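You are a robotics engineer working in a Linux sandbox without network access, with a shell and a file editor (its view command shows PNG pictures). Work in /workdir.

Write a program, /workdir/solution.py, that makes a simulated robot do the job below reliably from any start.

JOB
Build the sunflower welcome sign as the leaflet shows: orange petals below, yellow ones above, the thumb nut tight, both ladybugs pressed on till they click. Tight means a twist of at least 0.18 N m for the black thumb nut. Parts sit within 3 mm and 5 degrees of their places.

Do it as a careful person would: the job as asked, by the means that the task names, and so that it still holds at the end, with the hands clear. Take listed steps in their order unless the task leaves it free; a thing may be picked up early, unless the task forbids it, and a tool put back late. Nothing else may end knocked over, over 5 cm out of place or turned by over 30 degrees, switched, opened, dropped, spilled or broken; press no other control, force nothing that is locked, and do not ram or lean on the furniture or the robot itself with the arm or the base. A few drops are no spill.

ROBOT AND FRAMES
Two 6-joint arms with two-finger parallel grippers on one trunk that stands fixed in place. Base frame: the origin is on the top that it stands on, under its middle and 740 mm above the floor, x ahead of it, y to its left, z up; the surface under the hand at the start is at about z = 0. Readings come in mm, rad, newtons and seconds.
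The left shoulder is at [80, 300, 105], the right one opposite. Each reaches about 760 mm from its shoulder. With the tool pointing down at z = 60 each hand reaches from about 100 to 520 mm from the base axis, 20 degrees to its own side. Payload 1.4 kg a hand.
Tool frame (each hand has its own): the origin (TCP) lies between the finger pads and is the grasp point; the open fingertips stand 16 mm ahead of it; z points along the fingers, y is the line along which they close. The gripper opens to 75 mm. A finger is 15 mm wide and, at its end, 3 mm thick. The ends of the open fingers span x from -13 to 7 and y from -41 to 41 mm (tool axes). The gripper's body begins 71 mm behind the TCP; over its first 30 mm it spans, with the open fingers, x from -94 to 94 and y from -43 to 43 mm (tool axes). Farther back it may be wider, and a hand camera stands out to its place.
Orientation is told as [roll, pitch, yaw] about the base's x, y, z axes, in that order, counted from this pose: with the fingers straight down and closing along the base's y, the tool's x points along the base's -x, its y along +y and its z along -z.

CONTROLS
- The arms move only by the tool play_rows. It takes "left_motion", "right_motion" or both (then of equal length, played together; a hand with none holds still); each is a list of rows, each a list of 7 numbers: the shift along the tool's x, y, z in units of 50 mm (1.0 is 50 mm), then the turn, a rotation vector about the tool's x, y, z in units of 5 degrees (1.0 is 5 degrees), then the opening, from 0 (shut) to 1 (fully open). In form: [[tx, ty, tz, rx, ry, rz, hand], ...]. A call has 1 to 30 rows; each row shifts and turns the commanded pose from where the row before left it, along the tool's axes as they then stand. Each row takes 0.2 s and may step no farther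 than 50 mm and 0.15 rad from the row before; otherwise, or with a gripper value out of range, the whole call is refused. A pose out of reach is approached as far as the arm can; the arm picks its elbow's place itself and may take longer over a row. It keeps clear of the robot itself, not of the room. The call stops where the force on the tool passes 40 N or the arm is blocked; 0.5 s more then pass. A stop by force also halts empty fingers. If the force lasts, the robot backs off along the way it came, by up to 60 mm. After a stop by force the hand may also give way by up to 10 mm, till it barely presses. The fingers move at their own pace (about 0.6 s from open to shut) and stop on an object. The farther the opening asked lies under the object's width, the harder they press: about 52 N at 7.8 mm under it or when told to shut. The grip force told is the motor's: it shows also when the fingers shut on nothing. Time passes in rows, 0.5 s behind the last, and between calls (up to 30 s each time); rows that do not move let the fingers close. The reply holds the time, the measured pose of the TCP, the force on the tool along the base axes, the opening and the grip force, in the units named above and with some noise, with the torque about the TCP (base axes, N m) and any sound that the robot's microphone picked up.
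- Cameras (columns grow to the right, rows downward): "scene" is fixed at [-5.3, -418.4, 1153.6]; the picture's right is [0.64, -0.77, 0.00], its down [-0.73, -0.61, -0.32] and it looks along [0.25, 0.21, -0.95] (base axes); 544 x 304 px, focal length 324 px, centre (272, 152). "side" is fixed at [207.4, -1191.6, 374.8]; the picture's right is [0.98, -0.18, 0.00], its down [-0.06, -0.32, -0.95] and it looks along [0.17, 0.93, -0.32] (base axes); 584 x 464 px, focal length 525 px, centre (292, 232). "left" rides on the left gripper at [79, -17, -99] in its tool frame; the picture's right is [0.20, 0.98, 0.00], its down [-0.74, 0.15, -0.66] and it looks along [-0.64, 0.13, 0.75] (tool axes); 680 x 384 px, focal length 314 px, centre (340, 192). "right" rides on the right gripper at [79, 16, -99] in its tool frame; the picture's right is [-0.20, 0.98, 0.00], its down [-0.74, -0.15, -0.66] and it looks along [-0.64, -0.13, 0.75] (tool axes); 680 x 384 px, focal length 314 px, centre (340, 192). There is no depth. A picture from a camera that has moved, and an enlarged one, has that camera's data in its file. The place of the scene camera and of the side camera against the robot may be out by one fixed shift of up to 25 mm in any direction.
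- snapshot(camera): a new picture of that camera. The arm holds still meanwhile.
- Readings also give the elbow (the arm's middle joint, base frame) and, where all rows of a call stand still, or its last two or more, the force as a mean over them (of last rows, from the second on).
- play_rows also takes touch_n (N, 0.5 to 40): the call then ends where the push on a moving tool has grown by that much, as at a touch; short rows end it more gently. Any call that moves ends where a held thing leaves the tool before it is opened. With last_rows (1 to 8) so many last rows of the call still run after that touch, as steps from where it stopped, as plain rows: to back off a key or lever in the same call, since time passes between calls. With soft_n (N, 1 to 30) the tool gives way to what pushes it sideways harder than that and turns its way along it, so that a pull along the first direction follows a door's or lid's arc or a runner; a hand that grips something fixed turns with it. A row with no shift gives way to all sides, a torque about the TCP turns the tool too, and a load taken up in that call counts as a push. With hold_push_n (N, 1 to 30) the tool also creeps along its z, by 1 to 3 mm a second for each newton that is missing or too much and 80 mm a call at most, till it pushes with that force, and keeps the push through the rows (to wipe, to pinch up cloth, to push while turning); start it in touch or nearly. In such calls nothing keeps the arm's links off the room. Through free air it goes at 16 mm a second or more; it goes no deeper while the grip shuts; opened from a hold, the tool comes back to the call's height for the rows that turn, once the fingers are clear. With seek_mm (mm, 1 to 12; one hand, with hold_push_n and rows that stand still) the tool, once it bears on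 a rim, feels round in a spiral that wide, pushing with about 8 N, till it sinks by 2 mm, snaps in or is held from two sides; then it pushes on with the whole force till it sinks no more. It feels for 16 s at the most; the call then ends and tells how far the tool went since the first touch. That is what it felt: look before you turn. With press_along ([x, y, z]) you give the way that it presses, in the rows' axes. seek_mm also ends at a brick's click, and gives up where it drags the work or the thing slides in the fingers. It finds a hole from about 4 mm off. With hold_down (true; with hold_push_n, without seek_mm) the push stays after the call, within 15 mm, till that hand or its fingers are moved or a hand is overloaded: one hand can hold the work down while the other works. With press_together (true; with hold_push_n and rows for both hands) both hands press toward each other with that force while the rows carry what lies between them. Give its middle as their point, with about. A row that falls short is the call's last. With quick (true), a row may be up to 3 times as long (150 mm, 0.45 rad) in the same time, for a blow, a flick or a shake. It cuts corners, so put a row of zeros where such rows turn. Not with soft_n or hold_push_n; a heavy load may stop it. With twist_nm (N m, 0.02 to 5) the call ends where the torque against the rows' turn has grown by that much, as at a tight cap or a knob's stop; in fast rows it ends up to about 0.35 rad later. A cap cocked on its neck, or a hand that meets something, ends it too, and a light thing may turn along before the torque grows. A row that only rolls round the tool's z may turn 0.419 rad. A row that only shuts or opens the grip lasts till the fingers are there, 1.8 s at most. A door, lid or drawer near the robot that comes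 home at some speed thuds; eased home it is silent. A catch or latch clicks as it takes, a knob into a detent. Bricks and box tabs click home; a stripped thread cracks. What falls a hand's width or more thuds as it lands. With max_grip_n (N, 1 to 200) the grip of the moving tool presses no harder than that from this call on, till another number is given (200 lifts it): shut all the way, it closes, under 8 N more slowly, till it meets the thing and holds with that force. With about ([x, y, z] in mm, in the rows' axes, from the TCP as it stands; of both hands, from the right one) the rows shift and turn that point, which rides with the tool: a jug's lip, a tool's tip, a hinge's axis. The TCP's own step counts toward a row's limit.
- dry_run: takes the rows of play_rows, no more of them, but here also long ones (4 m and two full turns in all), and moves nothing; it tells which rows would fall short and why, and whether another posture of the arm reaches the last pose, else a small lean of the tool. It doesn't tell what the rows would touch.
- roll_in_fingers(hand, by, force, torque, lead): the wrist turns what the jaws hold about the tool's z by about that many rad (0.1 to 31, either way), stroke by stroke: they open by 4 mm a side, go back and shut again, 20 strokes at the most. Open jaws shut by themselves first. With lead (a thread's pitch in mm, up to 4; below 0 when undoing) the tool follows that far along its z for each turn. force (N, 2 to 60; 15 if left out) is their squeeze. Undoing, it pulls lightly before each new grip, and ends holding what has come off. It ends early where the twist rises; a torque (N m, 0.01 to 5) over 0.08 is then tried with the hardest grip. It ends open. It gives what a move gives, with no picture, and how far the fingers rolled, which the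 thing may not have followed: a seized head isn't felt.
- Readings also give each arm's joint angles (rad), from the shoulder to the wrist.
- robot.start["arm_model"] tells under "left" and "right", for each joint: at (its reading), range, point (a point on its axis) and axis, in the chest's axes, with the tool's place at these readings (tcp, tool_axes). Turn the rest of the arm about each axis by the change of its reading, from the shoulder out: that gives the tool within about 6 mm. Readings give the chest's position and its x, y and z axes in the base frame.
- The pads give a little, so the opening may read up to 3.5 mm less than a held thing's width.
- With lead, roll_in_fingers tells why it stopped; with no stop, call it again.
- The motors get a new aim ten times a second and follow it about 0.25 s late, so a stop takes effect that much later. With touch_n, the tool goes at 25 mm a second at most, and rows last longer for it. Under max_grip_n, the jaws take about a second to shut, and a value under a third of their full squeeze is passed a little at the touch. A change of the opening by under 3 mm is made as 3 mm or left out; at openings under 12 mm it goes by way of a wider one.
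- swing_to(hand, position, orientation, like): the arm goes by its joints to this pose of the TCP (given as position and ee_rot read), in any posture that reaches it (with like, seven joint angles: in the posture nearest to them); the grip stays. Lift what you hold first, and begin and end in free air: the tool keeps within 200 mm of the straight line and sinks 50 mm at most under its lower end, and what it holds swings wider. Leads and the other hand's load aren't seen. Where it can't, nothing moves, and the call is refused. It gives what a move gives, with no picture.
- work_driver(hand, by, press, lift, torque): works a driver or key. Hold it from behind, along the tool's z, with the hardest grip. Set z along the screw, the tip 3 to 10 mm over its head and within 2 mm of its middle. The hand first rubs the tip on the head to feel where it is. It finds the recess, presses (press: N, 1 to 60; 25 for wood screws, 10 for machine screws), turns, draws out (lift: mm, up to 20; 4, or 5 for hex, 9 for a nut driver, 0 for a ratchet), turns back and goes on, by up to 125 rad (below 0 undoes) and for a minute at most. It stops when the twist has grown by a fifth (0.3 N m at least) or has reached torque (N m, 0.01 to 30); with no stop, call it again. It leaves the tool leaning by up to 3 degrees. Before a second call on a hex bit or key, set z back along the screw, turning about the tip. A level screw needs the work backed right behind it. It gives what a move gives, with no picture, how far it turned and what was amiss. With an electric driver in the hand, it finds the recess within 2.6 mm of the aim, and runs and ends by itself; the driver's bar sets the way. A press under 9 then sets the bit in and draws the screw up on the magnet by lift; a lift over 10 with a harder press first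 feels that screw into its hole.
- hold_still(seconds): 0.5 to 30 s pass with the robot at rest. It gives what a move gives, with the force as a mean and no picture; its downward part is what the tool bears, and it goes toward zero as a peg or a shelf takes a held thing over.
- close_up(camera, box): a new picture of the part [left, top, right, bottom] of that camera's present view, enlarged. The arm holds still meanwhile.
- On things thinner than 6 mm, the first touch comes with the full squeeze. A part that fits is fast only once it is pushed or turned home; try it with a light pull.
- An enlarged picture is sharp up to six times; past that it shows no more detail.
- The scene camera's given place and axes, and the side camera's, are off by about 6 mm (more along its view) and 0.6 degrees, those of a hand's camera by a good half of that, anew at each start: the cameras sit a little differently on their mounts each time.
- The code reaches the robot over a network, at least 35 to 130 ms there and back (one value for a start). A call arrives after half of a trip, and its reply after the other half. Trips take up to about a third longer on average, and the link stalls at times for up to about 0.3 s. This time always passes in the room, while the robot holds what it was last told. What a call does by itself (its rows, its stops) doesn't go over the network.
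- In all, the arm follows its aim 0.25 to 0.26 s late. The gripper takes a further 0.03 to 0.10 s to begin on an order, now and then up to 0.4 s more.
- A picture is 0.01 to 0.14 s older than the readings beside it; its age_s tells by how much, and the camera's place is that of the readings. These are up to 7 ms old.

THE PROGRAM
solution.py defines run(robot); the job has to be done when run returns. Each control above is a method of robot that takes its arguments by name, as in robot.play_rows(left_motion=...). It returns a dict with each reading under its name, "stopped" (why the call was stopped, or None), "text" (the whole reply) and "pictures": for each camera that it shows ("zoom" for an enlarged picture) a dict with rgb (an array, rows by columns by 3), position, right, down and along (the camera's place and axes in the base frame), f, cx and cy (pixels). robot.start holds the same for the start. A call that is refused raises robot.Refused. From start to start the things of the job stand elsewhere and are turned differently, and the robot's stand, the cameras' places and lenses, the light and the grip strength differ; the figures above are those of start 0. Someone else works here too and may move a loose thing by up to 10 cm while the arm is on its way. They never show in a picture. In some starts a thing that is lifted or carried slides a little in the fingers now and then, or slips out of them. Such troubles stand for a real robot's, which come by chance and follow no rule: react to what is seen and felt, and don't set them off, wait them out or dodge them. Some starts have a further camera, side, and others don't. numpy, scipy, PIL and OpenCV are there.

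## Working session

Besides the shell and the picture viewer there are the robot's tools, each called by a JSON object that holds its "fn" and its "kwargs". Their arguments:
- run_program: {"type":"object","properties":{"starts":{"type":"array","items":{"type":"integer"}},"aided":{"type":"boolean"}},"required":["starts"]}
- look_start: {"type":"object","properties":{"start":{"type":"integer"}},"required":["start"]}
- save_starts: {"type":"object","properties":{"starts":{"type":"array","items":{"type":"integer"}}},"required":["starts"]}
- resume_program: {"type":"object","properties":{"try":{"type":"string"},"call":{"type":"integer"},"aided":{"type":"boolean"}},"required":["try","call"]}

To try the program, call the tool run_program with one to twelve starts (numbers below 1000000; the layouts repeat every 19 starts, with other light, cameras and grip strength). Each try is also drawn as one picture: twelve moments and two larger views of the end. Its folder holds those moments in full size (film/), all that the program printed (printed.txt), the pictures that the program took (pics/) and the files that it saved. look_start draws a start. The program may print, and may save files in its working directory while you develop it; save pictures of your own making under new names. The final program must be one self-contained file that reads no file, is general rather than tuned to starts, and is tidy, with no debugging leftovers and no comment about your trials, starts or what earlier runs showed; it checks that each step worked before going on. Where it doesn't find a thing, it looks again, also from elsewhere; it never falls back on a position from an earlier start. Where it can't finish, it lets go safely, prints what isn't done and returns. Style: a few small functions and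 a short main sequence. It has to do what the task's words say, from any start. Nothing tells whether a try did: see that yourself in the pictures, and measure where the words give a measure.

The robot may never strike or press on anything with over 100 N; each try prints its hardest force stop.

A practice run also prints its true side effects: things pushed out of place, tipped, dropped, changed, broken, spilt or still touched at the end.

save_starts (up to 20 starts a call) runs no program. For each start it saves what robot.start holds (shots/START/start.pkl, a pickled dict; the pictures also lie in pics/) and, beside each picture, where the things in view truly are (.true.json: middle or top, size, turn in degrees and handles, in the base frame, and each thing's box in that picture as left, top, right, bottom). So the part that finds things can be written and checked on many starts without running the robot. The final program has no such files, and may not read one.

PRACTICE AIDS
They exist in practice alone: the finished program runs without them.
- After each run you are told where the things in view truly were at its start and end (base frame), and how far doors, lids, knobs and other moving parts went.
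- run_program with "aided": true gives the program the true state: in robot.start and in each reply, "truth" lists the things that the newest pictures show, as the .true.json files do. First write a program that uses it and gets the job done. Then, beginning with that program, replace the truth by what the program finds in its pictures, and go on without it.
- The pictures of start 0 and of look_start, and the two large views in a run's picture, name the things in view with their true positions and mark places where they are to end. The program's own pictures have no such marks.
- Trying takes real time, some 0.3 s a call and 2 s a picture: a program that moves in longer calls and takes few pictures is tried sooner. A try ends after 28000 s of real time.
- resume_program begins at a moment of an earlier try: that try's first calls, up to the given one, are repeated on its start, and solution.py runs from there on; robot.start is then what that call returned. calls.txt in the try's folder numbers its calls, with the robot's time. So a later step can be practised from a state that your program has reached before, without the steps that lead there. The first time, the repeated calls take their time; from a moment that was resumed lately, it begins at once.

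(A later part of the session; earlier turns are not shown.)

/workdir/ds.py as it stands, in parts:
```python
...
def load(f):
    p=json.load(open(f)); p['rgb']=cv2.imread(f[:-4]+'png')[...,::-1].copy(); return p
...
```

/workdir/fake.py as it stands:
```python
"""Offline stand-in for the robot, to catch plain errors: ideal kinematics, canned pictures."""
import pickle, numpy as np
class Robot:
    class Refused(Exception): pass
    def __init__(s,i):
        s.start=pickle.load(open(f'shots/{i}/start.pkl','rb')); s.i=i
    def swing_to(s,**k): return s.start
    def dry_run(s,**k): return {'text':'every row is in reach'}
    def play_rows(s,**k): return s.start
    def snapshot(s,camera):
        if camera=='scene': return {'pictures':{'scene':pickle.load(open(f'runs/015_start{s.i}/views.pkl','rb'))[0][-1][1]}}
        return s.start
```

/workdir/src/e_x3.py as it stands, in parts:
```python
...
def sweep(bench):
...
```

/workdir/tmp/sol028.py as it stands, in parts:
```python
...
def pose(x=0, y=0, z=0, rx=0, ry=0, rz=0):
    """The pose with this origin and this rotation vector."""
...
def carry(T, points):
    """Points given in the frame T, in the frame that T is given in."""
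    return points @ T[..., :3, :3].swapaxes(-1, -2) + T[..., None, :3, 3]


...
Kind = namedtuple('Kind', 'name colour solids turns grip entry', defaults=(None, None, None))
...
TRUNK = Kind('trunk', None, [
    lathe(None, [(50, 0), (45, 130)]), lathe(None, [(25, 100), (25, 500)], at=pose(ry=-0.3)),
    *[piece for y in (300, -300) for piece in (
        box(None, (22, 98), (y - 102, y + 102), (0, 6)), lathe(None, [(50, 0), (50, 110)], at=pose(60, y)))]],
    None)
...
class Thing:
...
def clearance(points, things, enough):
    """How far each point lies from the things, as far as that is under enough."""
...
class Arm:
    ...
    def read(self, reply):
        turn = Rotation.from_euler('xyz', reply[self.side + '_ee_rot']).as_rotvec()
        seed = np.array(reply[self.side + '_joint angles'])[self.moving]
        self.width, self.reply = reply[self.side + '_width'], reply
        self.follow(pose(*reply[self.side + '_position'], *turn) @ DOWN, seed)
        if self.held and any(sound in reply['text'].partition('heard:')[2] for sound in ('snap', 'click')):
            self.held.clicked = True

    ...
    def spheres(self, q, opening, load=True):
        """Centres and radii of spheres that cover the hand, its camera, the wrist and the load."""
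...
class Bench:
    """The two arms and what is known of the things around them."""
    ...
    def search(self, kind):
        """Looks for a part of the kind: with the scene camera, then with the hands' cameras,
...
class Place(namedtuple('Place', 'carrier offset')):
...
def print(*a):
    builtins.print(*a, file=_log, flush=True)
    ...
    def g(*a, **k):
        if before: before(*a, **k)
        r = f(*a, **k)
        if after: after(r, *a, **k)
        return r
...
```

View /workdir/tmp/m.png

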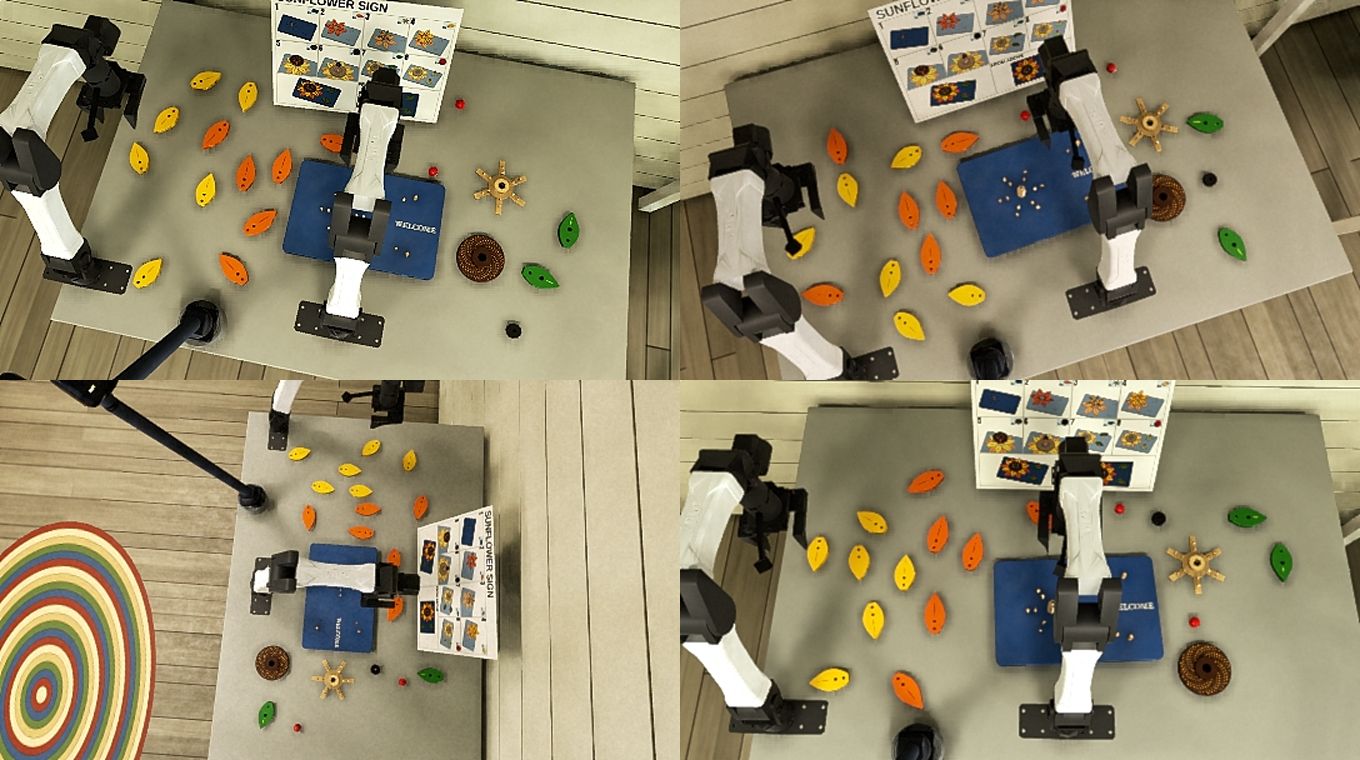

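```bash
cd /workdir; cat > t34.py <<'E'
import sys
sys.argv=sys.argv[:1]
exec(open('t9.py').read().split("if __name__")[0])
import re
np.set_printoptions(precision=0,suppress=True,linewidth=200)
D=pickle.load(open('runs/028_start4/sweep.pkl','rb'))
b=Bench(fake.Robot(4)); arm=b.arms[0]
mast=Thing(Kind('m',None,TRUNK.solids[:2],None),pose()); base=Thing(Kind('m',None,TRUNK.solids[2:4],None),pose())
rows=[]
for side,path,text,links,fl,piv in D:
    if side=='left': continue
    m=re.search(r"row (\d+): the arm would meet the robot's body; short by ([\d.]+)",text)
    if not m and 'short' in text: print(text[20:150]); continue
    k=int(m.group(1))-1 if m else None
    c,r=arm.spheres(path,75)
    J=carry(links,piv[:,None])[:,:,0]
    fore=J[:,2,None]+(J[:,3]-J[:,2])[:,None]*np.linspace(0,1,8)[:,None]
    c=np.concatenate([c,fore,J[:,4:]],1); r=np.r_[r,[35]*8,35,35]
    gap=clearance(c,[mast],r+200)-r; g=gap.min(1)
    if k is None: rows.append((999,g.min(),g.min(),gap[g.argmin()].argmin(),0,*c[g.argmin(),gap[g.argmin()].argmin()],0)); continue
    s=gap[k].argmin(); rows.append((k,g[k-1],g[k],s,float(m.group(2)),*c[k,s],(clearance(c[k],[base],r+200)-r).min()))
R=np.array(rows)
print(len(r))
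for x in R[np.argsort(-R[:,2])][:45]: print(x)
h=R[R[:,0]<999]; print(np.percentile(h[:,2],[5,25,50,75,95]),np.percentile(h[:,1],[5,25,50,75,95]))
E
OMP_NUM_THREADS=1 python t34.py
```

```text
l short: row 10, 11, 12, 13, 14, 15, 16 (row 10: the arm would meet the other arm; short by 18.0 mm and 0.035 rad; no clear postur
l short: row 7, 8, 9, 10, 11, 12, 13, 14, 15, 16 (row 7: the arm would meet the other arm; short by 3.0 mm and 0.0 rad; no clear p
l short: row 8, 9, 10, 11, 12, 13, 14, 15, 16 (row 8: the arm would meet the other arm; short by 34.0 mm and 0.052 rad; another po
l short: row 10, 11, 12, 13, 14, 15, 16 (row 10: the arm would meet the other arm; short by 18.0 mm and 0.035 rad; no clear postur
l short: row 9, 10, 11, 12, 13, 14, 15, 16 (row 9: the arm would meet the other arm; short by 19.0 mm and 0.035 rad; another postu
l short: row 9, 10, 11, 12, 13, 14, 15, 16 (row 9: the arm would meet the other arm; short by 32.0 mm and 0.052 rad; another postu
194
[   1.  130.  102.  179.   61.  128. -106.   77.  200.]
[  8.  96.  96. 184.  20.  95. -70. 261.   2.]
[  7.  93.  93. 189.   7. 137.  59. 258.   1.]
[  8.  91.  91. 189.  28. 120.  94. 256. -10.]
[  6. 106.  89. 175.  18.  83. 132.  82.   1.]
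[ 10.  93.  85. 187.  34.  69.   4. 279. -12.]
[  9.  86.  83. 189.  22.  97. 109. 248.   3.]
[  8.  83.  73. 164.  19.  54. 126. 119.  -4.]
[ 10.  83.  73. 170.  24.  71. 122.  92.  -6.]
[  9.  70.  63. 180.  15.  36. 129. 117.  -8.]
[  5.  72.  56. 180.  17.  76. 103. 129.  15.]
[  9.  60.  53. 180.  31.  34. 118. 139.  -3.]
[999.  38.  38. 137.   0.  50. -61. 168.   0.]
[999.  34.  34.   3.   0.   5. -80. 104.   0.]
[ 10.  50.  33. 180.  10.  98.  38. 108.  28.]
[ 13.  37.  30. 179.   6.  25.  90.  83.  13.]
[  6.  39.  30. 180.  29.  35.  93. 155.  40.]
[999.  22.  22. 174.   0.  38. -72. 170.   0.]
[999.  21.  21. 188.   0. -22.  -2. 352.   0.]
[999.  18.  18. 188.   0. -25.   7. 343.   0.]
[ 999.   17.   17.  183.    0.   10. -111.  198.    0.]
[999.  17.  17.   3.   0.  32. -56.  95.   0.]
[999.  17.  17. 188.   0. -25.   7. 342.   0.]
[999.  17.  17. 189.   0. -30.  27. 340.   0.]
[999.  17.  17. 189.   0. -27.  15. 340.   0.]
[999.  15.  15. 188.   0. -24.   4. 334.   0.]
[  9.  24.  15. 164.  26.  26.  75.  51.  24.]
[ 14.  22.  15. 189.  15. -12.  37. 263.  25.]
[999.  15.  15. 189.   0. -32.  33. 332.   0.]
[ 14.  31.  13. 190.  15.  -7.  14. 262.  33.]
[ 999.   13.   13.  180.    0. -109.   57.  241.    0.]
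[999.  12.  12. 188.   0. -26.  10. 323.   0.]
[999.  10.  10. 180.   0. -77.  59. 191.   0.]
[999.  10.  10. 189.   0. -27.  13. 316.   0.]
[ 11.  27.   9. 180.  11.  70.  44.  98.  -1.]
[999.   7.   7. 160.   0. -15.  -7. 214.   0.]
[999.   7.   7.   1.   0.  31. -30. 137.   0.]
[ 15.  14.   6. 191.  26. -31.  28. 303.  89.]
[999.   6.   6. 169.   0.  41. -53. 154.   0.]
[ 15.  17.   5. 190.  12. -31.  28. 299.  51.]
[999.   5.   5. 139.   0.  24. -44. 123.   0.]
[999.   4.   4. 179.   0. -18.  62. 148.   0.]
[999.   2.   2.   2.   0.  22. -42. 130.   0.]
[ 15.  21.   2. 188.   4. -26.  11. 290.  -4.]
[ 11.  19.   2. 180.  10.  -5.  -2. 201.  83.]
[-39. -28. -17.  -4.  75.] [-30. -19.  -8.   9.  83.]
```

```bash
cd /workdir; ls; ls src; wc -l src/*.py; cat mk.sh; free -m
```

```text
an1.py
an2.py
base0.py
base1.py
base2.py
bundle.py
dev.py
ds.py
f001.jpg
f002.jpg
f003.jpg
f004.jpg
f005.jpg
f006.jpg
f007.jpg
f008.jpg
f009.jpg
f010.jpg
f011.jpg
f012.jpg
f013.jpg
f014.jpg
f015.jpg
f016.jpg
f017.jpg
f018.jpg
f019.jpg
f020.jpg
f021.jpg
f022.jpg
f023.jpg
f024.jpg
f025.jpg
f026.jpg
f027.jpg
f028.jpg
f029.jpg
f030.jpg
f031.jpg
f032.jpg
f033.jpg
f034.jpg
f035.jpg
f036.jpg
f037.jpg
f038.jpg
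f039.jpg
f040.jpg
f041.jpg
f042.jpg
f043.jpg
f044.jpg
f045.jpg
f046.jpg
f047.jpg
f048.jpg
f049.jpg
f050.jpg
f051.jpg
f052.jpg
f053.jpg
f054.jpg
f055.jpg
f056.jpg
f057.jpg
f058.jpg
f059.jpg
f060.jpg
f061.jpg
f062.jpg
f063.jpg
f064.jpg
f065.jpg
f066.jpg
f067.jpg
f068.jpg
f069.jpg
f070.jpg
f071.jpg
f072.jpg
f073.jpg
f074.jpg
f075.jpg
f076.jpg
f077.jpg
f078.jpg
f079.jpg
f080.jpg
f081.jpg
f082.jpg
f083.jpg
f084.jpg
f085.jpg
f086.jpg
f087.jpg
f088.jpg
f089.jpg
f090.jpg
f091.jpg
f092.jpg
f093.jpg
f094.jpg
f095.jpg
f096.jpg
f097.jpg
f098.jpg
fake.py
fitboard.py
fitfinger.py
fitparts.py
fitparts2.py
kin.py
ld.py
lg.sh
mk.sh
mont.py
pic.py
pics
rp.py
runs
shots
show.py
sits.py
solution.py
src
start0
t1.py
t10.py
t11.py
t12.py
t13.py
t14.py
t15.py
t16.py
t17.py
t18.py
t19.py
t2.py
t20.py
t21.py
t22.py
t23.py
t24.py
t25.py
t26.py
t27.py
t28.py
t29.py
t3.py
t30.py
t31.py
t32.py
t33.py
t34.py
t4.py
t5.py
t6.py
t7.py
t8.py
t9.py
tmp
a_shapes.py
b_vision.py
blank
c_arm.py
d_bench.py
dbg.py
e_job.py
e_test.py
e_x1.py
e_x2.py
e_x3.py
e_x4.py
f_do.py
keys.py
  238 src/a_shapes.py
  342 src/b_vision.py
  257 src/c_arm.py
  246 src/d_bench.py
  128 src/dbg.py
  199 src/e_job.py
   19 src/e_test.py
   41 src/e_x1.py
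   22 src/e_x2.py
   99 src/e_x3.py
    9 src/e_x4.py
  230 src/f_do.py
    1 src/keys.py
 1831 total
#!/bin/bash
cd /workdir
for f in a_shapes b_vision c_arm d_bench e_job f_do; do cat src/$f.py; echo; echo; done > solution.py
cat "$@" >> solution.py
python -c "import ast;ast.parse(open('solution.py').read())"
               total        used        free      shared  buff/cache   available
Mem:            3984         359        3174          13         680        3625
Swap:              0           0           0
```

```bash
cd /workdir; cat src/a_shapes.py src/b_vision.py
```

```text
"""Builds the sunflower welcome sign.

Lengths are in mm, angles in rad; a pose is a 4x4 matrix, in the base frame unless said otherwise.
The things are found by colour and then measured by laying their outlines on the edges in a hand
camera's picture. A held part and its place are measured in the same picture, so the errors of the
arm's readings drop out.
"""
from collections import namedtuple
from contextlib import suppress
from functools import partial

import cv2
import numpy as np
from numpy import pi
from numpy.linalg import inv, norm
from scipy.linalg import block_diag
from scipy.ndimage import gaussian_filter, gaussian_filter1d, map_coordinates
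from scipy.spatial import ConvexHull
from scipy.spatial.transform import Rotation


class Setback(Exception):
    """A step went wrong and has to be tried afresh."""


# ---------------------------------------------------------------- poses (single or stacked)

def pose(x=0, y=0, z=0, rx=0, ry=0, rz=0):
    """The pose with this origin and this rotation vector."""
    v = np.stack(np.broadcast_arrays(x, y, z, rx, ry, rz), -1).astype(float)
    T = np.zeros(v.shape[:-1] + (4, 4))
    turns = Rotation.from_rotvec(v[..., 3:].reshape(-1, 3))
    T[..., :3, :3] = turns.as_matrix().reshape(T[..., :3, :3].shape)
    T[..., :3, 3], T[..., 3, 3] = v[..., :3], 1
    return T


def frame(origin, axes):
    """The pose with this origin and these x, y and z axes."""
    return pose(*origin, *Rotation.from_matrix(np.transpose(axes)).as_rotvec())


def twist(T):
    """The origin and the rotation vector of a pose."""
    turns = Rotation.from_matrix(T[..., :3, :3].reshape(-1, 3, 3)).as_rotvec()
    return np.concatenate([T[..., :3, 3], turns.reshape(T[..., :3, 3].shape)], -1)


def carry(T, points):
    """Points given in the frame T, in the frame that T is given in."""
    return points @ T[..., :3, :3].swapaxes(-1, -2) + T[..., None, :3, 3]


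def apart(A, B):
    """The distance and the angle between two poses."""
    step = twist(inv(A) @ B)
    return norm(step[..., :3], axis=-1), norm(step[..., 3:], axis=-1)


def grid(*axes):
    """All combinations of the values, one flat array for each list of values."""
    return [values.ravel() for values in np.meshgrid(*axes, indexing='ij')]


# ---------------------------------------------------------------- shapes

class Solid:
    """A convex piece of a thing. Its edges are kept as samples of four vectors each:
    the point, the step to the next sample and the normals of the two faces."""

    def __init__(self, colour, corners):
        self.colour, self.corners = colour, np.array(corners, float)
        hull = ConvexHull(self.corners)
        self.planes = np.unique(hull.equations.round(4), axis=0)
        self.centre = self.corners.mean(0)
        self.radius = norm(self.corners - self.centre, axis=1).max()
        face, side = grid(np.arange(hull.nsimplex), range(3))
        faces = hull.equations[[face, hull.neighbors[face, side]], :3]
        a, b = (self.corners[hull.simplices[face, (side + k) % 3]] for k in (1, 2))
        length = norm(b - a, axis=1)
        crease = (face < hull.neighbors[face, side]) & (norm(faces[0] - faces[1], axis=1) > 1e-3)
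        count = np.ceil(length / 2).astype(int) * crease * bool(colour)
        edge = np.repeat(np.arange(len(face)), count)
        along = (np.arange(len(edge)) - (count.cumsum() - count)[edge] + 0.5) / count[edge]
        step = (b - a)[edge] / count[edge, None]
        self.edges = np.stack([a[edge] + (b - a)[edge] * along[:, None], step, *faces[:, edge]], 1)


def box(colour, x, y, z, at=pose()):
    return Solid(colour, carry(at, np.column_stack(grid(x, y, z))))


def lathe(colour, profile, sides=12, at=pose()):
    """A turned piece; the profile lists (radius, height)."""
    angles = np.arange(sides) * 2 * pi / sides
    corners = [(r * np.cos(a), r * np.sin(a), z) for r, z in profile for a in angles]
    return Solid(colour, carry(at, np.array(corners)))


def blade(colour, length, width):
    """A petal or a leaf, its tip towards +x."""
    stations = np.array([0, .06, .12, .2, .3, .4, .5, .6, .7, .8, .9, 1]) - 0.5
    shares = np.array([.324, .497, .641, .799, .936, 1, .989, .904, .753, .551, .311, .053])
    return Solid(colour, [(s * (length - 2 * bevel), sign * (w - bevel), z)
                          for bevel, z in ((0.9, 0), (0, 0.9), (0, 10.7), (0.3, 11))
                          for s, w in zip(stations, shares * width / 2) for sign in (1, -1)])


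def peg(at):
    return lathe('wood', [(3, 0), (3, 8.2), (2.3, 9.5)], at=at)


def fingers(width):
    """Both fingers in the tool's frame; a section is (z, far x, inner y, outer y)."""
    sections = [(15.6, -4, -0.2, 2.8), (-10.7, -28.2, 0.7, 7.4), (-35, -50.6, 2.4, 17.6)]
    return [Solid('black', [(x, sign * (width / 2 + y), z) for z, far, inner, outer in pair
                            for x, y in ((7, inner), (7, outer), (far, inner), (far, inner + 2))])
            for sign in (1, -1) for pair in (sections[:2], sections[1:])]


def gripper_body(width):
    """What lies behind the fingers, in the tool's frame."""
    roots = [box(None, (-98, 8), (sign * width / 2, sign * (width / 2 + 33)), (-70, -33))
             for sign in (1, -1)]
    return roots + [box(None, (-94, 12), (-45, 45), (-85, -60))]


SIXTHS = pose(rz=np.arange(6) * pi / 3)
FLOWER = pose(x=-56)
POST = FLOWER @ pose(rz=pi / 6)
TALL_PEGS = [pose(109.86, sign * 69.73, rz=sign * pi / 10) for sign in (1, -1)]

# turns: the headings in which a kind looks different. grip: its width between the fingers, and
# x and z of the fingertips on it. entry: how far it goes down over its pegs.
Kind = namedtuple('Kind', 'name colour solids turns grip entry', defaults=(None, None, None))
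ALL_ROUND = np.arange(72) * pi / 36

BOARD = Kind('board', 'blue', [
    Solid('blue', [(sx * (166 + r * np.cos(a)), sy * (103.5 + r * np.sin(a)), z)
                   for r, z in ((12.8, 0), (14, 1.2), (14, 14.8), (12.8, 16))
                   for a in np.linspace(0, pi / 2, 7) for sx in (1, -1) for sy in (1, -1)]),
    lathe('wood', [(9.3, 16), (9.3, 64.5), (8.5, 66)], 6, POST),
    lathe(None, [(3, 66), (3, 78)], at=POST),
    *[peg(FLOWER @ sixth @ pose(r, 0, 16)) for sixth in SIXTHS for r in (34, 51)],
    *[piece for at in TALL_PEGS for piece in (
        peg(at @ pose(-28, 0, 16)), lathe('wood', [(4.55, 16), (4.55, 27)], at=at),
        lathe('wood', [(3.1, 27), (3.1, 34), (2.1, 35.6)], at=at))]], ALL_ROUND[:36])
ORANGE = Kind('orange petal', 'orange', [blade('orange', 91.55, 44.9)], ALL_ROUND, (45, -5, 2), 9.5)
YELLOW = Kind('yellow petal', 'yellow', [blade('yellow', 81.95, 45.1)], ALL_ROUND, (45, -4.5, 2), 9.5)
LEAF = Kind('leaf', 'green', [blade('green', 87.7, 46.7)], ALL_ROUND, (46.5, -5, 2), 19.6)
STAR = Kind('star plate', 'wood', [
    lathe('wood', [(30.6, 0), (30.6, 6)], 32), lathe(None, [(17.6, 6), (17.6, 17)], 24),
    *[box('wood', (20, 69.8), (-6.8, 6.8), (0, 6), sixth) for sixth in SIXTHS],
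    *[peg(sixth @ pose(r, 0, 6)) for sixth in SIXTHS for r in (34, 51)]],
    ALL_ROUND[:12], (35, 0, 8), 39)
DISC = Kind('seed disc', 'brown', [
    lathe('brown', [(55.5, 0), (56, 0.5), (56, 9.5), (54.5, 11)], 48),
    lathe(None, [(24, 11), (24, 22)], 24)], [0], (48, 0, 13), 22)
NUT = Kind('thumb nut', 'jet', [
    lathe('jet', [(14.6, 0), (16, 1.4), (16, 12.6), (14.6, 14)], 24)], [0], (32, 0, 3), 5.5)
BUG = Kind('ladybug', 'red', [lathe('red', [(10.8, 0)] + [(11.55, 0.8)] + [
    (11.55 * np.cos(a), 9.2 + 8.9 * np.sin(a)) for a in np.linspace(0, 1.45, 6)], 24)],
    [0], (23, 0, 2), 8.1)
BLADES = (ORANGE, YELLOW, LEAF)
PARTS = (DISC, STAR, ORANGE, YELLOW, LEAF, BUG, NUT)
# The leaflet's frame lies under the middle of its lower edge, x pointing to its back.
SHEET = pose(ry=0.58)
LEAFLET = Kind('leaflet', None, [
    Solid(None, [(x, y, z) for x, z in ((0, 0), (170, 260), (200, 0)) for y in (-215, 215)]),
    box(None, (190, 300), (-900, 900), (0, 600))], None)
TRUNK = Kind('trunk', None, [
    lathe(None, [(50, 0), (45, 130)]), lathe(None, [(25, 100), (25, 500)], at=pose(ry=-0.3)),
    *[piece for y in (300, -300) for piece in (
        box(None, (22, 98), (y - 102, y + 102), (0, 6)), lathe(None, [(50, 0), (50, 110)], at=pose(60, y)))]],
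    None)
CLUTTER = Kind('whatever may lie on the table', None, [box(None, (-100, 900), (-1000, 700), (0, 22))], None)


class Thing:
    def __init__(self, kind, T):
        self.kind, self.T = kind, T
        self.support = 0    # the share of its outline that was found in the last picture
        self.edges = 0      # the length of that outline in pixels
        self.riders = []    # the parts that sit on it
        self.clicked = False


def symmetries(kind):
    """The turns that leave the look of a kind unchanged."""
    return pose(rz=ALL_ROUND[::len(kind.turns)])


def footprint(kind):
    """Points all over the underside of a part."""
    corners = np.vstack([solid.corners for solid in kind.solids]) * [1, 1, 0]
    points = np.vstack([corners * share for share in (1, 0.75, 0.5, 0.25, 0)])
    return points[np.unique(points // 9, axis=0, return_index=True)[1]]


def nearby(things, distance, colour=None):
    """The faces of each solid of the things, with the rays or points that come close to it.
    distance(centre) tells how far each ray or point lies from that centre."""
    for thing in things:
        for solid in thing.kind.solids:
            if colour in (None, solid.colour):
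                close = np.flatnonzero(distance(carry(thing.T, solid.centre[None])[0]) < solid.radius)
                if len(close):
                    yield solid.planes @ inv(thing.T), close


def hidden(points, eye, things, colour=None):
    """Whether each point is hidden from the eye by the things, or by their pieces of one colour."""
    rays = (eye - points) / norm(eye - points, axis=1)[:, None]
    result = np.zeros(len(points), bool)

    def distance(centre):
        return np.sqrt(np.abs((eye - centre) @ (eye - centre) - (rays @ (eye - centre)) ** 2))

    for planes, close in nearby(things, distance, colour):
        height = points[close] @ planes[:, :3].T + planes[:, 3] + 0.25
        climb = (eye - points[close]) @ planes[:, :3].T + 1e-9
        enter = np.where(climb < 0, -height / climb, 0).max(1)
        result[close] |= enter < np.where(climb > 0, -height / climb, 1).min(1)
    return result


def clearance(points, things, enough):
    """How far each point lies from the things, as far as that is under enough."""
    flat, enough = points.reshape(-1, 3), np.broadcast_to(enough, points.shape[:-1]).ravel()
    result, square = enough.astype(float), (flat ** 2).sum(1)

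    def distance(centre):
        return np.sqrt(np.abs(square - flat @ (2 * centre) + centre @ centre)) - enough

    for planes, close in nearby(things, distance):
        gap = (flat[close] @ planes[:, :3].T + planes[:, 3]).max(1)
        result[close] = np.minimum(result[close], gap)
    return result.reshape(points.shape[:-1])
# ---------------------------------------------------------------- pictures

FLAT = (12, 12, 0.1, 0.002, 0.002, 0.25)     # the spread of a part's pose: on the table,
ROUGH = (12, 12, 2.5, 0.002, 0.002, 0.25)    # the same while the camera's height is in doubt,
ANYHOW = (8, 8, 8, 0.2, 0.2, 0.25)           # and wherever it may have fallen
CELL = 2                                     # mm in one cell of the table's map
CORNER = np.array([-80, -980])               # x and y of its first cell
CELLS = np.dstack([*(CORNER[:, None, None] + CELL * np.indices((450, 800))), np.zeros((450, 800))])
# Shares of red, green and blue, how far gloss may pale them, the range of brightness, and the
# colours that this one is easily taken for.
COLOURS = {'blue': ((.34, .54, 1), .15, (.13, 2), ['grey']),
           'green': ((.39, 1, .28), .15, (.11, 2), ['grey']),
           'red': ((1, .17, .15), .15, (.16, 2), ['orange']),
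           'orange': ((1, .45, .07), .28, (.3, 2), ['yellow', 'wood', 'red']),
           'yellow': ((1, .81, .08), .3, (.28, 2), ['orange', 'wood']),
           'wood': ((1, .79, .52), 0, (.25, 2), ['grey', 'yellow', 'orange']),
           'brown': ((1, .56, .37), 0, (.08, .36), ['grey']),
           'black': ((1, .95, .9), 0, (.01, .17), ['grey']),
           'jet': ((1, .95, .9), 0, (.01, .17), ['grey']),
           'grey': ((1, 1, .99), 0, (.3, 2), ['black'])}


def table_colour(rgb):
    """The colour cast of a picture, taken from its pale pixels."""
    pixels = rgb[::4, ::4].reshape(-1, 3).astype(float)
    low, high = pixels.min(1), pixels.max(1)
    pale = pixels[(low > high / 2) & (high > 75) & (high < 245)]
    return np.median(pale / pale[:, 1:2], 0)


def unlikeness(rgb, cast):
    """For each colour, how far each pixel is from it."""
    smooth = cv2.GaussianBlur(rgb, (0, 0), 0.6) / np.float32(255 * cast) + 0.04
    light, result = smooth.max(2), {}
    for name, (shade, gloss, brightness, _) in COLOURS.items():
        off, to_white = smooth / light[..., None] - np.float32(shade), 1 - np.float32(shade)
        off -= (off @ to_white / (to_white @ to_white)).clip(0, gloss)[..., None] * to_white
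        result[name] = norm(off, axis=2) + np.abs(np.log(light / light.clip(*brightness))) / 2
    return result


def sharp_scene(robot, zoom=3):
    """The scene camera's picture, put together from enlarged parts."""
    whole = robot.start['pictures']['scene']
    size = np.array(whole['rgb'].shape[1::-1])
    sharp = dict(whole, **{key: zoom * whole[key] for key in ('f', 'cx', 'cy')})
    sharp['rgb'] = cv2.resize(whole['rgb'], None, fx=zoom, fy=zoom)
    for corner in np.column_stack(grid(range(zoom), range(zoom))):
        box = np.clip([size * corner // zoom - 2, size * (corner + 1) // zoom + 2], 0, size)
        part = robot.close_up(camera='scene', box=box.ravel().tolist())['pictures']['zoom']
        scale = sharp['f'] / part['f']
        shift = [sharp[key] - 0.5 - scale * (part[key] - 0.5) for key in ('cx', 'cy')]
        cv2.warpAffine(part['rgb'], np.c_[scale * np.eye(2), shift], (zoom * size).tolist(), sharp['rgb'],
                       borderMode=cv2.BORDER_TRANSPARENT)
    return sharp


def nominal_camera(picture):
    return frame(picture['position'], [picture['right'], picture['down'], picture['along']])


class View:
    """A picture, with the pose of its camera and the things that block its sight."""

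    def __init__(self, picture, camera, cast):
        self.rgb, self.T = picture['rgb'].astype(np.float32), camera
        self.linear = (self.rgb / 255) ** 2.2       # blurred edges keep their place only in linear light
        self.f, self.middle = picture['f'], np.array([picture['cx'], picture['cy']]) - 0.5
        self.size = np.array(self.rgb.shape[1::-1])
        self.unlike, self.blockers = unlikeness(self.rgb, cast), []

    def project(self, points):
        local = carry(inv(self.T), points)
        return self.f * local[..., :2] / np.maximum(local[..., 2:], 1) + self.middle

    def mask(self, colour):
        rivals = np.min([self.unlike[rival] for rival in COLOURS[colour][3]], 0)
        return np.uint8(self.unlike[colour] < rivals.clip(0, 0.33))

    def shows(self, pixels):
        return ((pixels > 3) & (pixels < self.size - 4)).all(-1)

    def sample(self, image, pixels):
        pixels = np.clip(pixels, -1, self.size).astype(np.float32)
        return cv2.remap(image, pixels, None, cv2.INTER_LINEAR, borderMode=cv2.BORDER_REPLICATE)

    def open_cells(self, known):
        """The cells of the table's map that the picture shows, and not at a grazing angle."""
        eye = self.T[:3, 3]
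        cells = CELLS[::2, ::2].reshape(-1, 3)
        shown = self.shows(self.project(cells)) & (norm(cells - eye, axis=1) < 200 + 1.7 * eye[2])
        shown[shown] = ~hidden(cells[shown], eye, self.blockers + known)
        shown = cv2.erode(shown.reshape(225, 400).astype(np.uint8), np.ones((3, 3)))
        return shown.repeat(2, 0).repeat(2, 1) > 0

    def shadow(self, kind, T):
        """For each solid, the outline of the cells that it hides."""
        eye = self.T[:3, 3]
        for solid in kind.solids:
            if solid.colour == kind.colour:
                rays = carry(T, solid.corners) - eye
                cells = (eye[:2] - rays[:, :2] * eye[2] / rays[:, 2:] - CORNER) / CELL
                yield cv2.convexHull(np.int32(cells[:, ::-1] * 16))[:, 0]


def paint(outlines):
    """Outlines (in sixteenths of a cell) as a small mask, and the cell of its corner."""
    outlines = list(outlines)
    corner = np.vstack(outlines).min(0) // 16
    mask = np.zeros((np.vstack(outlines).max(0) // 16 - corner + 2)[::-1], np.float32)
    for outline in outlines:
        cv2.fillConvexPoly(mask, outline - 16 * corner, 1, shift=4)
    return mask, corner[::-1]


def window(image, corner, size):
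    """A piece of the table's map, with zeros beyond its border."""
    shift = np.float32([[1, 0, -corner[1]], [0, 1, -corner[0]]])
    return cv2.warpAffine(image, shift, tuple(int(n) for n in size[::-1]), flags=cv2.INTER_NEAREST)


def best_match(view, kind, votes, cell, height):
    """The pose near this cell at which the kind covers the most votes, and their share."""
    eye = view.T[:3, 3]
    top = max(solid.centre[2] for solid in kind.solids if solid.colour == kind.colour) + height
    place = eye[:2] + (CORNER + CELL * cell - eye[:2]) * (1 - top / eye[2])
    reach, best = int(kind.solids[0].radius * 0.7 / CELL) + 2, (0, None)
    for turn in kind.turns:
        mask, corner = paint(view.shadow(kind, pose(*place, height, rz=turn)))
        area = window(votes, corner - reach, np.array(mask.shape) + 2 * reach)
        _, share, _, at = cv2.minMaxLoc(cv2.matchTemplate(area, mask, cv2.TM_CCORR) / mask.sum())
        if share > best[0]:
            shift = (np.array(at[::-1]) - reach) * CELL * (1 - top / eye[2])
            best = share, pose(*(place + shift), height, rz=turn)
    return best


def find(view, kind, shown, height=0, least=0.4):
    """The things of a kind that lie flat in the shown cells, roughly; their cells are struck off."""
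    own = view.sample(view.mask(kind.colour), view.project(CELLS))
    own = cv2.morphologyEx(own, cv2.MORPH_CLOSE, np.ones((4, 4))) * shown
    count, _, stats, middles = cv2.connectedComponentsWithStats(own)
    found, smallest = [], least * kind.solids[0].radius ** 2 / CELL ** 2
    for blob in 1 + np.argsort(-stats[1:, cv2.CC_STAT_AREA])[:16]:
        for _ in range(3 if stats[blob, cv2.CC_STAT_AREA] > smallest else 0):
            votes = np.float32(2.0 * own - 1) * shown
            share, T = best_match(view, kind, votes, middles[blob, ::-1], height)
            if share < least:
                break
            found.append(Thing(kind, T))
            found[-1].support = share
            for outline in view.shadow(kind, T):
                cv2.fillConvexPoly(shown.view(np.uint8), outline, 0, shift=4)
    return found


def share_shown(thing, shown):
    """The share of a part's footprint that lies in the shown cells."""
    cells = (carry(thing.T, footprint(thing.kind))[:, :2] - CORNER) // CELL
    return shown[tuple(np.clip(cells, 0, np.array(shown.shape) - 1).astype(int).T)].mean()


def both_ways(kind, poses):
    """The poses and, for a blade, the same with its tip to the other side."""
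    return [T @ turn for turn in [pose(), pose(x=-10, rz=pi)][:1 + (kind in BLADES)] for T in poses]


def best_fit(views, kind, poses, known, spread, reaches):
    """Fits a thing of the kind from each of the poses; gives the one that the pictures bear out best."""
    trials = [Thing(kind, T) for T in poses]
    for trial in trials:
        fit(views, [trial], known, [slack_of(trial, spread)], reaches)
    return max(trials, key=lambda trial: trial.support * trial.edges ** 0.2)


def find_parts(view, shown, known, expected):
    """All parts in the shown cells: those that stand out by colour, and those expected there."""
    left, eye = shown.copy(), view.T[:3, 3]
    found = [thing for kind in PARTS for thing in find(view, kind, left)]
    found += [Thing(thing.kind, thing.T) for thing in expected if share_shown(thing, shown) > 0.5
              and not any(t.kind is thing.kind and apart(thing.T, t.T)[0] < 25 for t in found)]
    for thing in found:
        reach = np.clip(8 * view.f / apart(view.T, thing.T)[0], 5, 16)
        T = best_fit([view], thing.kind, both_ways(thing.kind, [thing.T]), known, ROUGH, (reach, 5, 2)).T
        thing.T = pose(*(eye + (T[:3, 3] - eye) * eye[2] / (eye[2] - T[2, 3])), rz=twist(T)[5])
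    return found


def colour_votes(view, colour, known, points):
    """For each point 1 where the picture shows the colour and no known thing explains that,
    -1 where it shows another colour, and else 0."""
    eye, pixels = view.T[:3, 3], view.project(points)
    column, row = np.clip(pixels.round(), 0, view.size - 1).astype(int).T
    explained = hidden(eye + 3 * (points - eye), eye, known, colour)
    in_sight = view.shows(pixels) & ~hidden(points, eye, view.blockers + known)
    return in_sight * np.where(view.mask(colour)[row, column], ~explained, -1)


def find_stray(views, part, known, dice):
    """The best guess for a part that lies anyhow within a hand's width of its last known pose."""
    size, low = (66, 66, 26), np.r_[part.T[:2, 3] - 130, 0]
    points = low + 4 * np.indices(size).reshape(3, -1).T
    votes = sum(colour_votes(view, part.kind.colour, known, points) for view in views).reshape(size).astype(float)
    top = part.kind.solids[0].corners[:, 2].max()
    body = np.vstack([footprint(part.kind) + [0, 0, share * top] for share in (0.2, 0.7)])
    centre = points[gaussian_filter(votes, 2).argmax()]
    poses = pose(*centre, rz=ALL_ROUND) @ pose(z=-top / 2)
    for scatter in (1, 0.6, 0.3, 0.15):
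        steps = dice.normal(0, scatter, (3000, 6)) * [12, 12, 8, 0.45, 0.45, 0.3]
        poses = poses[dice.integers(len(poses), size=3000)] @ pose(*steps.T)
        score = map_coordinates(votes, ((carry(poses, body) - low) / 4).T, order=1).mean(0)
        poses = poses[np.argsort(-score * (poses[:, 2, 2] > -0.2))[:40]]
    return best_fit(views, part.kind, [part.T] + both_ways(part.kind, poses[:4]), known, ANYHOW, (14, 8, 4, 2))


def find_leaflet(view):
    """The pose at which the leaflet's lower rim is brightest against its surroundings, or None."""
    along, up = np.linspace(-205, 205, 15), np.linspace(15, 130, 7)
    light = np.log(view.rgb.min(2) + 20)
    x, y, turn = grid(np.arange(420, 800, 5), np.arange(-550, 250, 7), np.arange(-0.3, 0.31, 0.03))
    poses = pose(x, y, rz=turn)

    def rim(inset):
        points = [(0, y, inset) for y in along] + [(0, s * (215 - inset), z) for s in (1, -1) for z in up]
        pixels = view.project(carry(poses @ SHEET, np.array(points)))
        pixels = np.clip(pixels.round().astype(int), 0, view.size - 1)
        return light[pixels[..., 1], pixels[..., 0]]

    contrast = np.clip(rim(7) - rim(-7), -0.3, 0.3).mean(1)
    return poses[contrast.argmax()] if contrast.max() > 0.15 else None


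class Slack:
    """A freedom to move about a centre that some things share, and how far it is likely used."""

    def __init__(self, centre, spread, things):
        self.centre, self.things, self.used = centre, things, np.zeros(6)
        self.covariance = np.diag(np.square(spread))

    def move(self, step):
        self.used += step
        motion = self.centre @ pose(*step) @ inv(self.centre)
        for thing in self.things:
            thing.T = motion @ thing.T


def slack_of(thing, spread, riders=()):
    """A thing's own slack; a round thing does not show its turn."""
    return Slack(thing.T, (*spread[:5], spread[5] if len(thing.kind.turns) > 1 else 1e-5), [thing, *riders])


def outline(view, thing, scene):
    """The thing's outline as far as it shows against other colours: for each sample the point in
    the thing's frame, the pixel, the outward normal there, the length in pixels and the colour."""
    solids, eye = thing.kind.solids, view.T[:3, 3]
    edges = np.concatenate([solid.edges for solid in solids])
    colours = np.concatenate([np.full(len(solid.edges), solid.colour) for solid in solids])
    sight = (inv(thing.T) @ view.T)[:3, 3] - edges[:, 0]
    keep = (edges[:, 2:] @ sight[..., None]).prod((1, 2)) < 0
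    keep[keep] = view.shows(view.project(carry(thing.T, edges[keep, 0])))
    keep[keep] = ~hidden(carry(thing.T, edges[keep, 0]), eye, scene)
    point, step, left, right = edges[keep].swapaxes(0, 1)
    pixel, ahead, out = view.project(carry(thing.T, np.array(
        [point, point + step / 10, point + (left + right) / 10])))
    normal = (ahead - pixel)[:, ::-1] * [10, -10]
    length = norm(normal, axis=1) + 1e-9
    normal *= (np.sign((normal * (out - pixel)).sum(1)) / length)[:, None]
    beside = np.c_[(pixel + 2.5 * normal - view.middle) / view.f, np.ones(len(pixel))]
    colours, shows = colours[keep], np.ones(len(pixel), bool)
    for colour in set(colours):
        shows[colours == colour] = ~hidden(carry(view.T, 2000 * beside[colours == colour]), eye, scene, colour)
    return point[shows], pixel[shows], normal[shows], length[shows], colours[shows]


def edge_offsets(view, pixel, normal, colours, reach):
    """How far out along each normal the colour ends, in pixels; nan where it does not."""
    steps = np.arange(-reach - 3, reach + 3.1, 0.5)
    lines = pixel[:, None] + normal[:, None] * steps[:, None]
    slope, seen = (norm(gaussian_filter1d(view.sample(image, lines), 1.5, axis=1, order=1), axis=2)
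                   for image in (view.linear, view.rgb))
    unlike = np.zeros(slope.shape)
    for colour in set(colours):
        unlike[colours == colour] = view.sample(view.unlike[colour], lines[colours == colour])
    inside = np.roll(unlike, 4, 1)
    change = np.roll(unlike, -4, 1) - inside
    jet = colours == 'jet'      # it has the colour of its own shadow; only a sharp step tells them apart
    if jet.any():
        light = np.log(view.sample(view.rgb, lines[jet]) + 30)
        sharp, soft = (gaussian_filter1d(light, width, axis=1, order=1) for width in (1.5, 4))
        slope[jet] = norm(sharp, axis=2)
        change[jet] = 3.5 * (slope[jet] - norm(soft, axis=2)) * ((change[jet] > 0.08) | (sharp.sum(2) > 0))
    peak = (slope >= np.roll(slope, 1, 1)) & (slope >= np.roll(slope, -1, 1)) & (np.abs(steps) <= reach)
    score = peak * (seen > 1.2) * (change - 0.08).clip(0, 0.4) * (0.6 - inside).clip(0, 0.3)
    score *= np.sqrt(seen) / (1 + (steps / reach) ** 2)
    rows, best = np.arange(len(pixel)), np.clip(score.argmax(1), 1, len(steps) - 2)
    a, b, c = (slope[rows, best + k] for k in (-1, 0, 1))
    offset = steps[best] + 0.25 * (a - c) / (a - 2 * b + c - 1e-9)
    return np.where(score[rows, best] > 0, offset, np.nan)


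def fit(views, things, known, slacks, reaches, shared=0):
    """Uses the slacks to lay the things' outlines on the pictures' edges, which are sought within
    each of the reaches (pixels) in turn. shared adds to the covariance of the first two slacks.
    Gives the covariance that is left."""
    covariance = block_diag(*[slack.covariance for slack in slacks])
    covariance[:12, :12] += shared
    for reach in reaches:
        matches = []
        for thing in things:
            thing.edges = met = 0
            for view in views:
                point, pixel, normal, length, colours = outline(view, thing, things + known + view.blockers)
                if len(point):
                    offset = edge_offsets(view, pixel, normal, colours, reach)
                    ok, target = ~np.isnan(offset), (pixel * normal).sum(1) + offset
                    matches.append((view, thing, point[ok], normal[ok], target[ok], length[ok]))
                    thing.edges, met = thing.edges + length.sum(), met + length[np.abs(offset) < 1.2].sum()
            thing.support = met / max(thing.edges, 1)
        for tolerance in (reach / 2, reach / 3, reach / 4):
            left = adjust(matches, slacks, inv(covariance), tolerance)
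    return left


def adjust(matches, slacks, stiffness, tolerance):
    """One robust least-squares step of the slacks; gives their covariance."""
    A, b = stiffness, stiffness @ np.concatenate([slack.used for slack in slacks])
    for view, thing, point, normal, target, length in matches:
        points = carry(thing.T, point)
        miss, *moved = (view.project(points + 0.01 * np.eye(4, 3, -1)[:, None]) * normal).sum(2) - target
        slope = (np.array(moved) - miss).T / 0.01
        J = np.zeros((len(miss), len(slacks), 6))
        for k, slack in enumerate(slacks):
            sense = (thing in slack.things) - (view in slack.things)
            if sense:
                lever, local = carry(inv(slack.centre), points), slope @ slack.centre[:3, :3]
                J[:, k] = sense * np.hstack([local, np.cross(lever, local)])
        J = J.reshape(len(miss), len(b))
        weight = np.minimum(length, 4) / (2 + 2 * tolerance ** 2) / (1 + (miss / tolerance) ** 2) ** 2
        A, b = A + J.T @ (J * weight[:, None]), b + J.T @ (miss * weight)
    for slack, step in zip(slacks, -np.linalg.solve(A, b).reshape(-1, 6)):
        slack.move(step)
    return inv(A)
```

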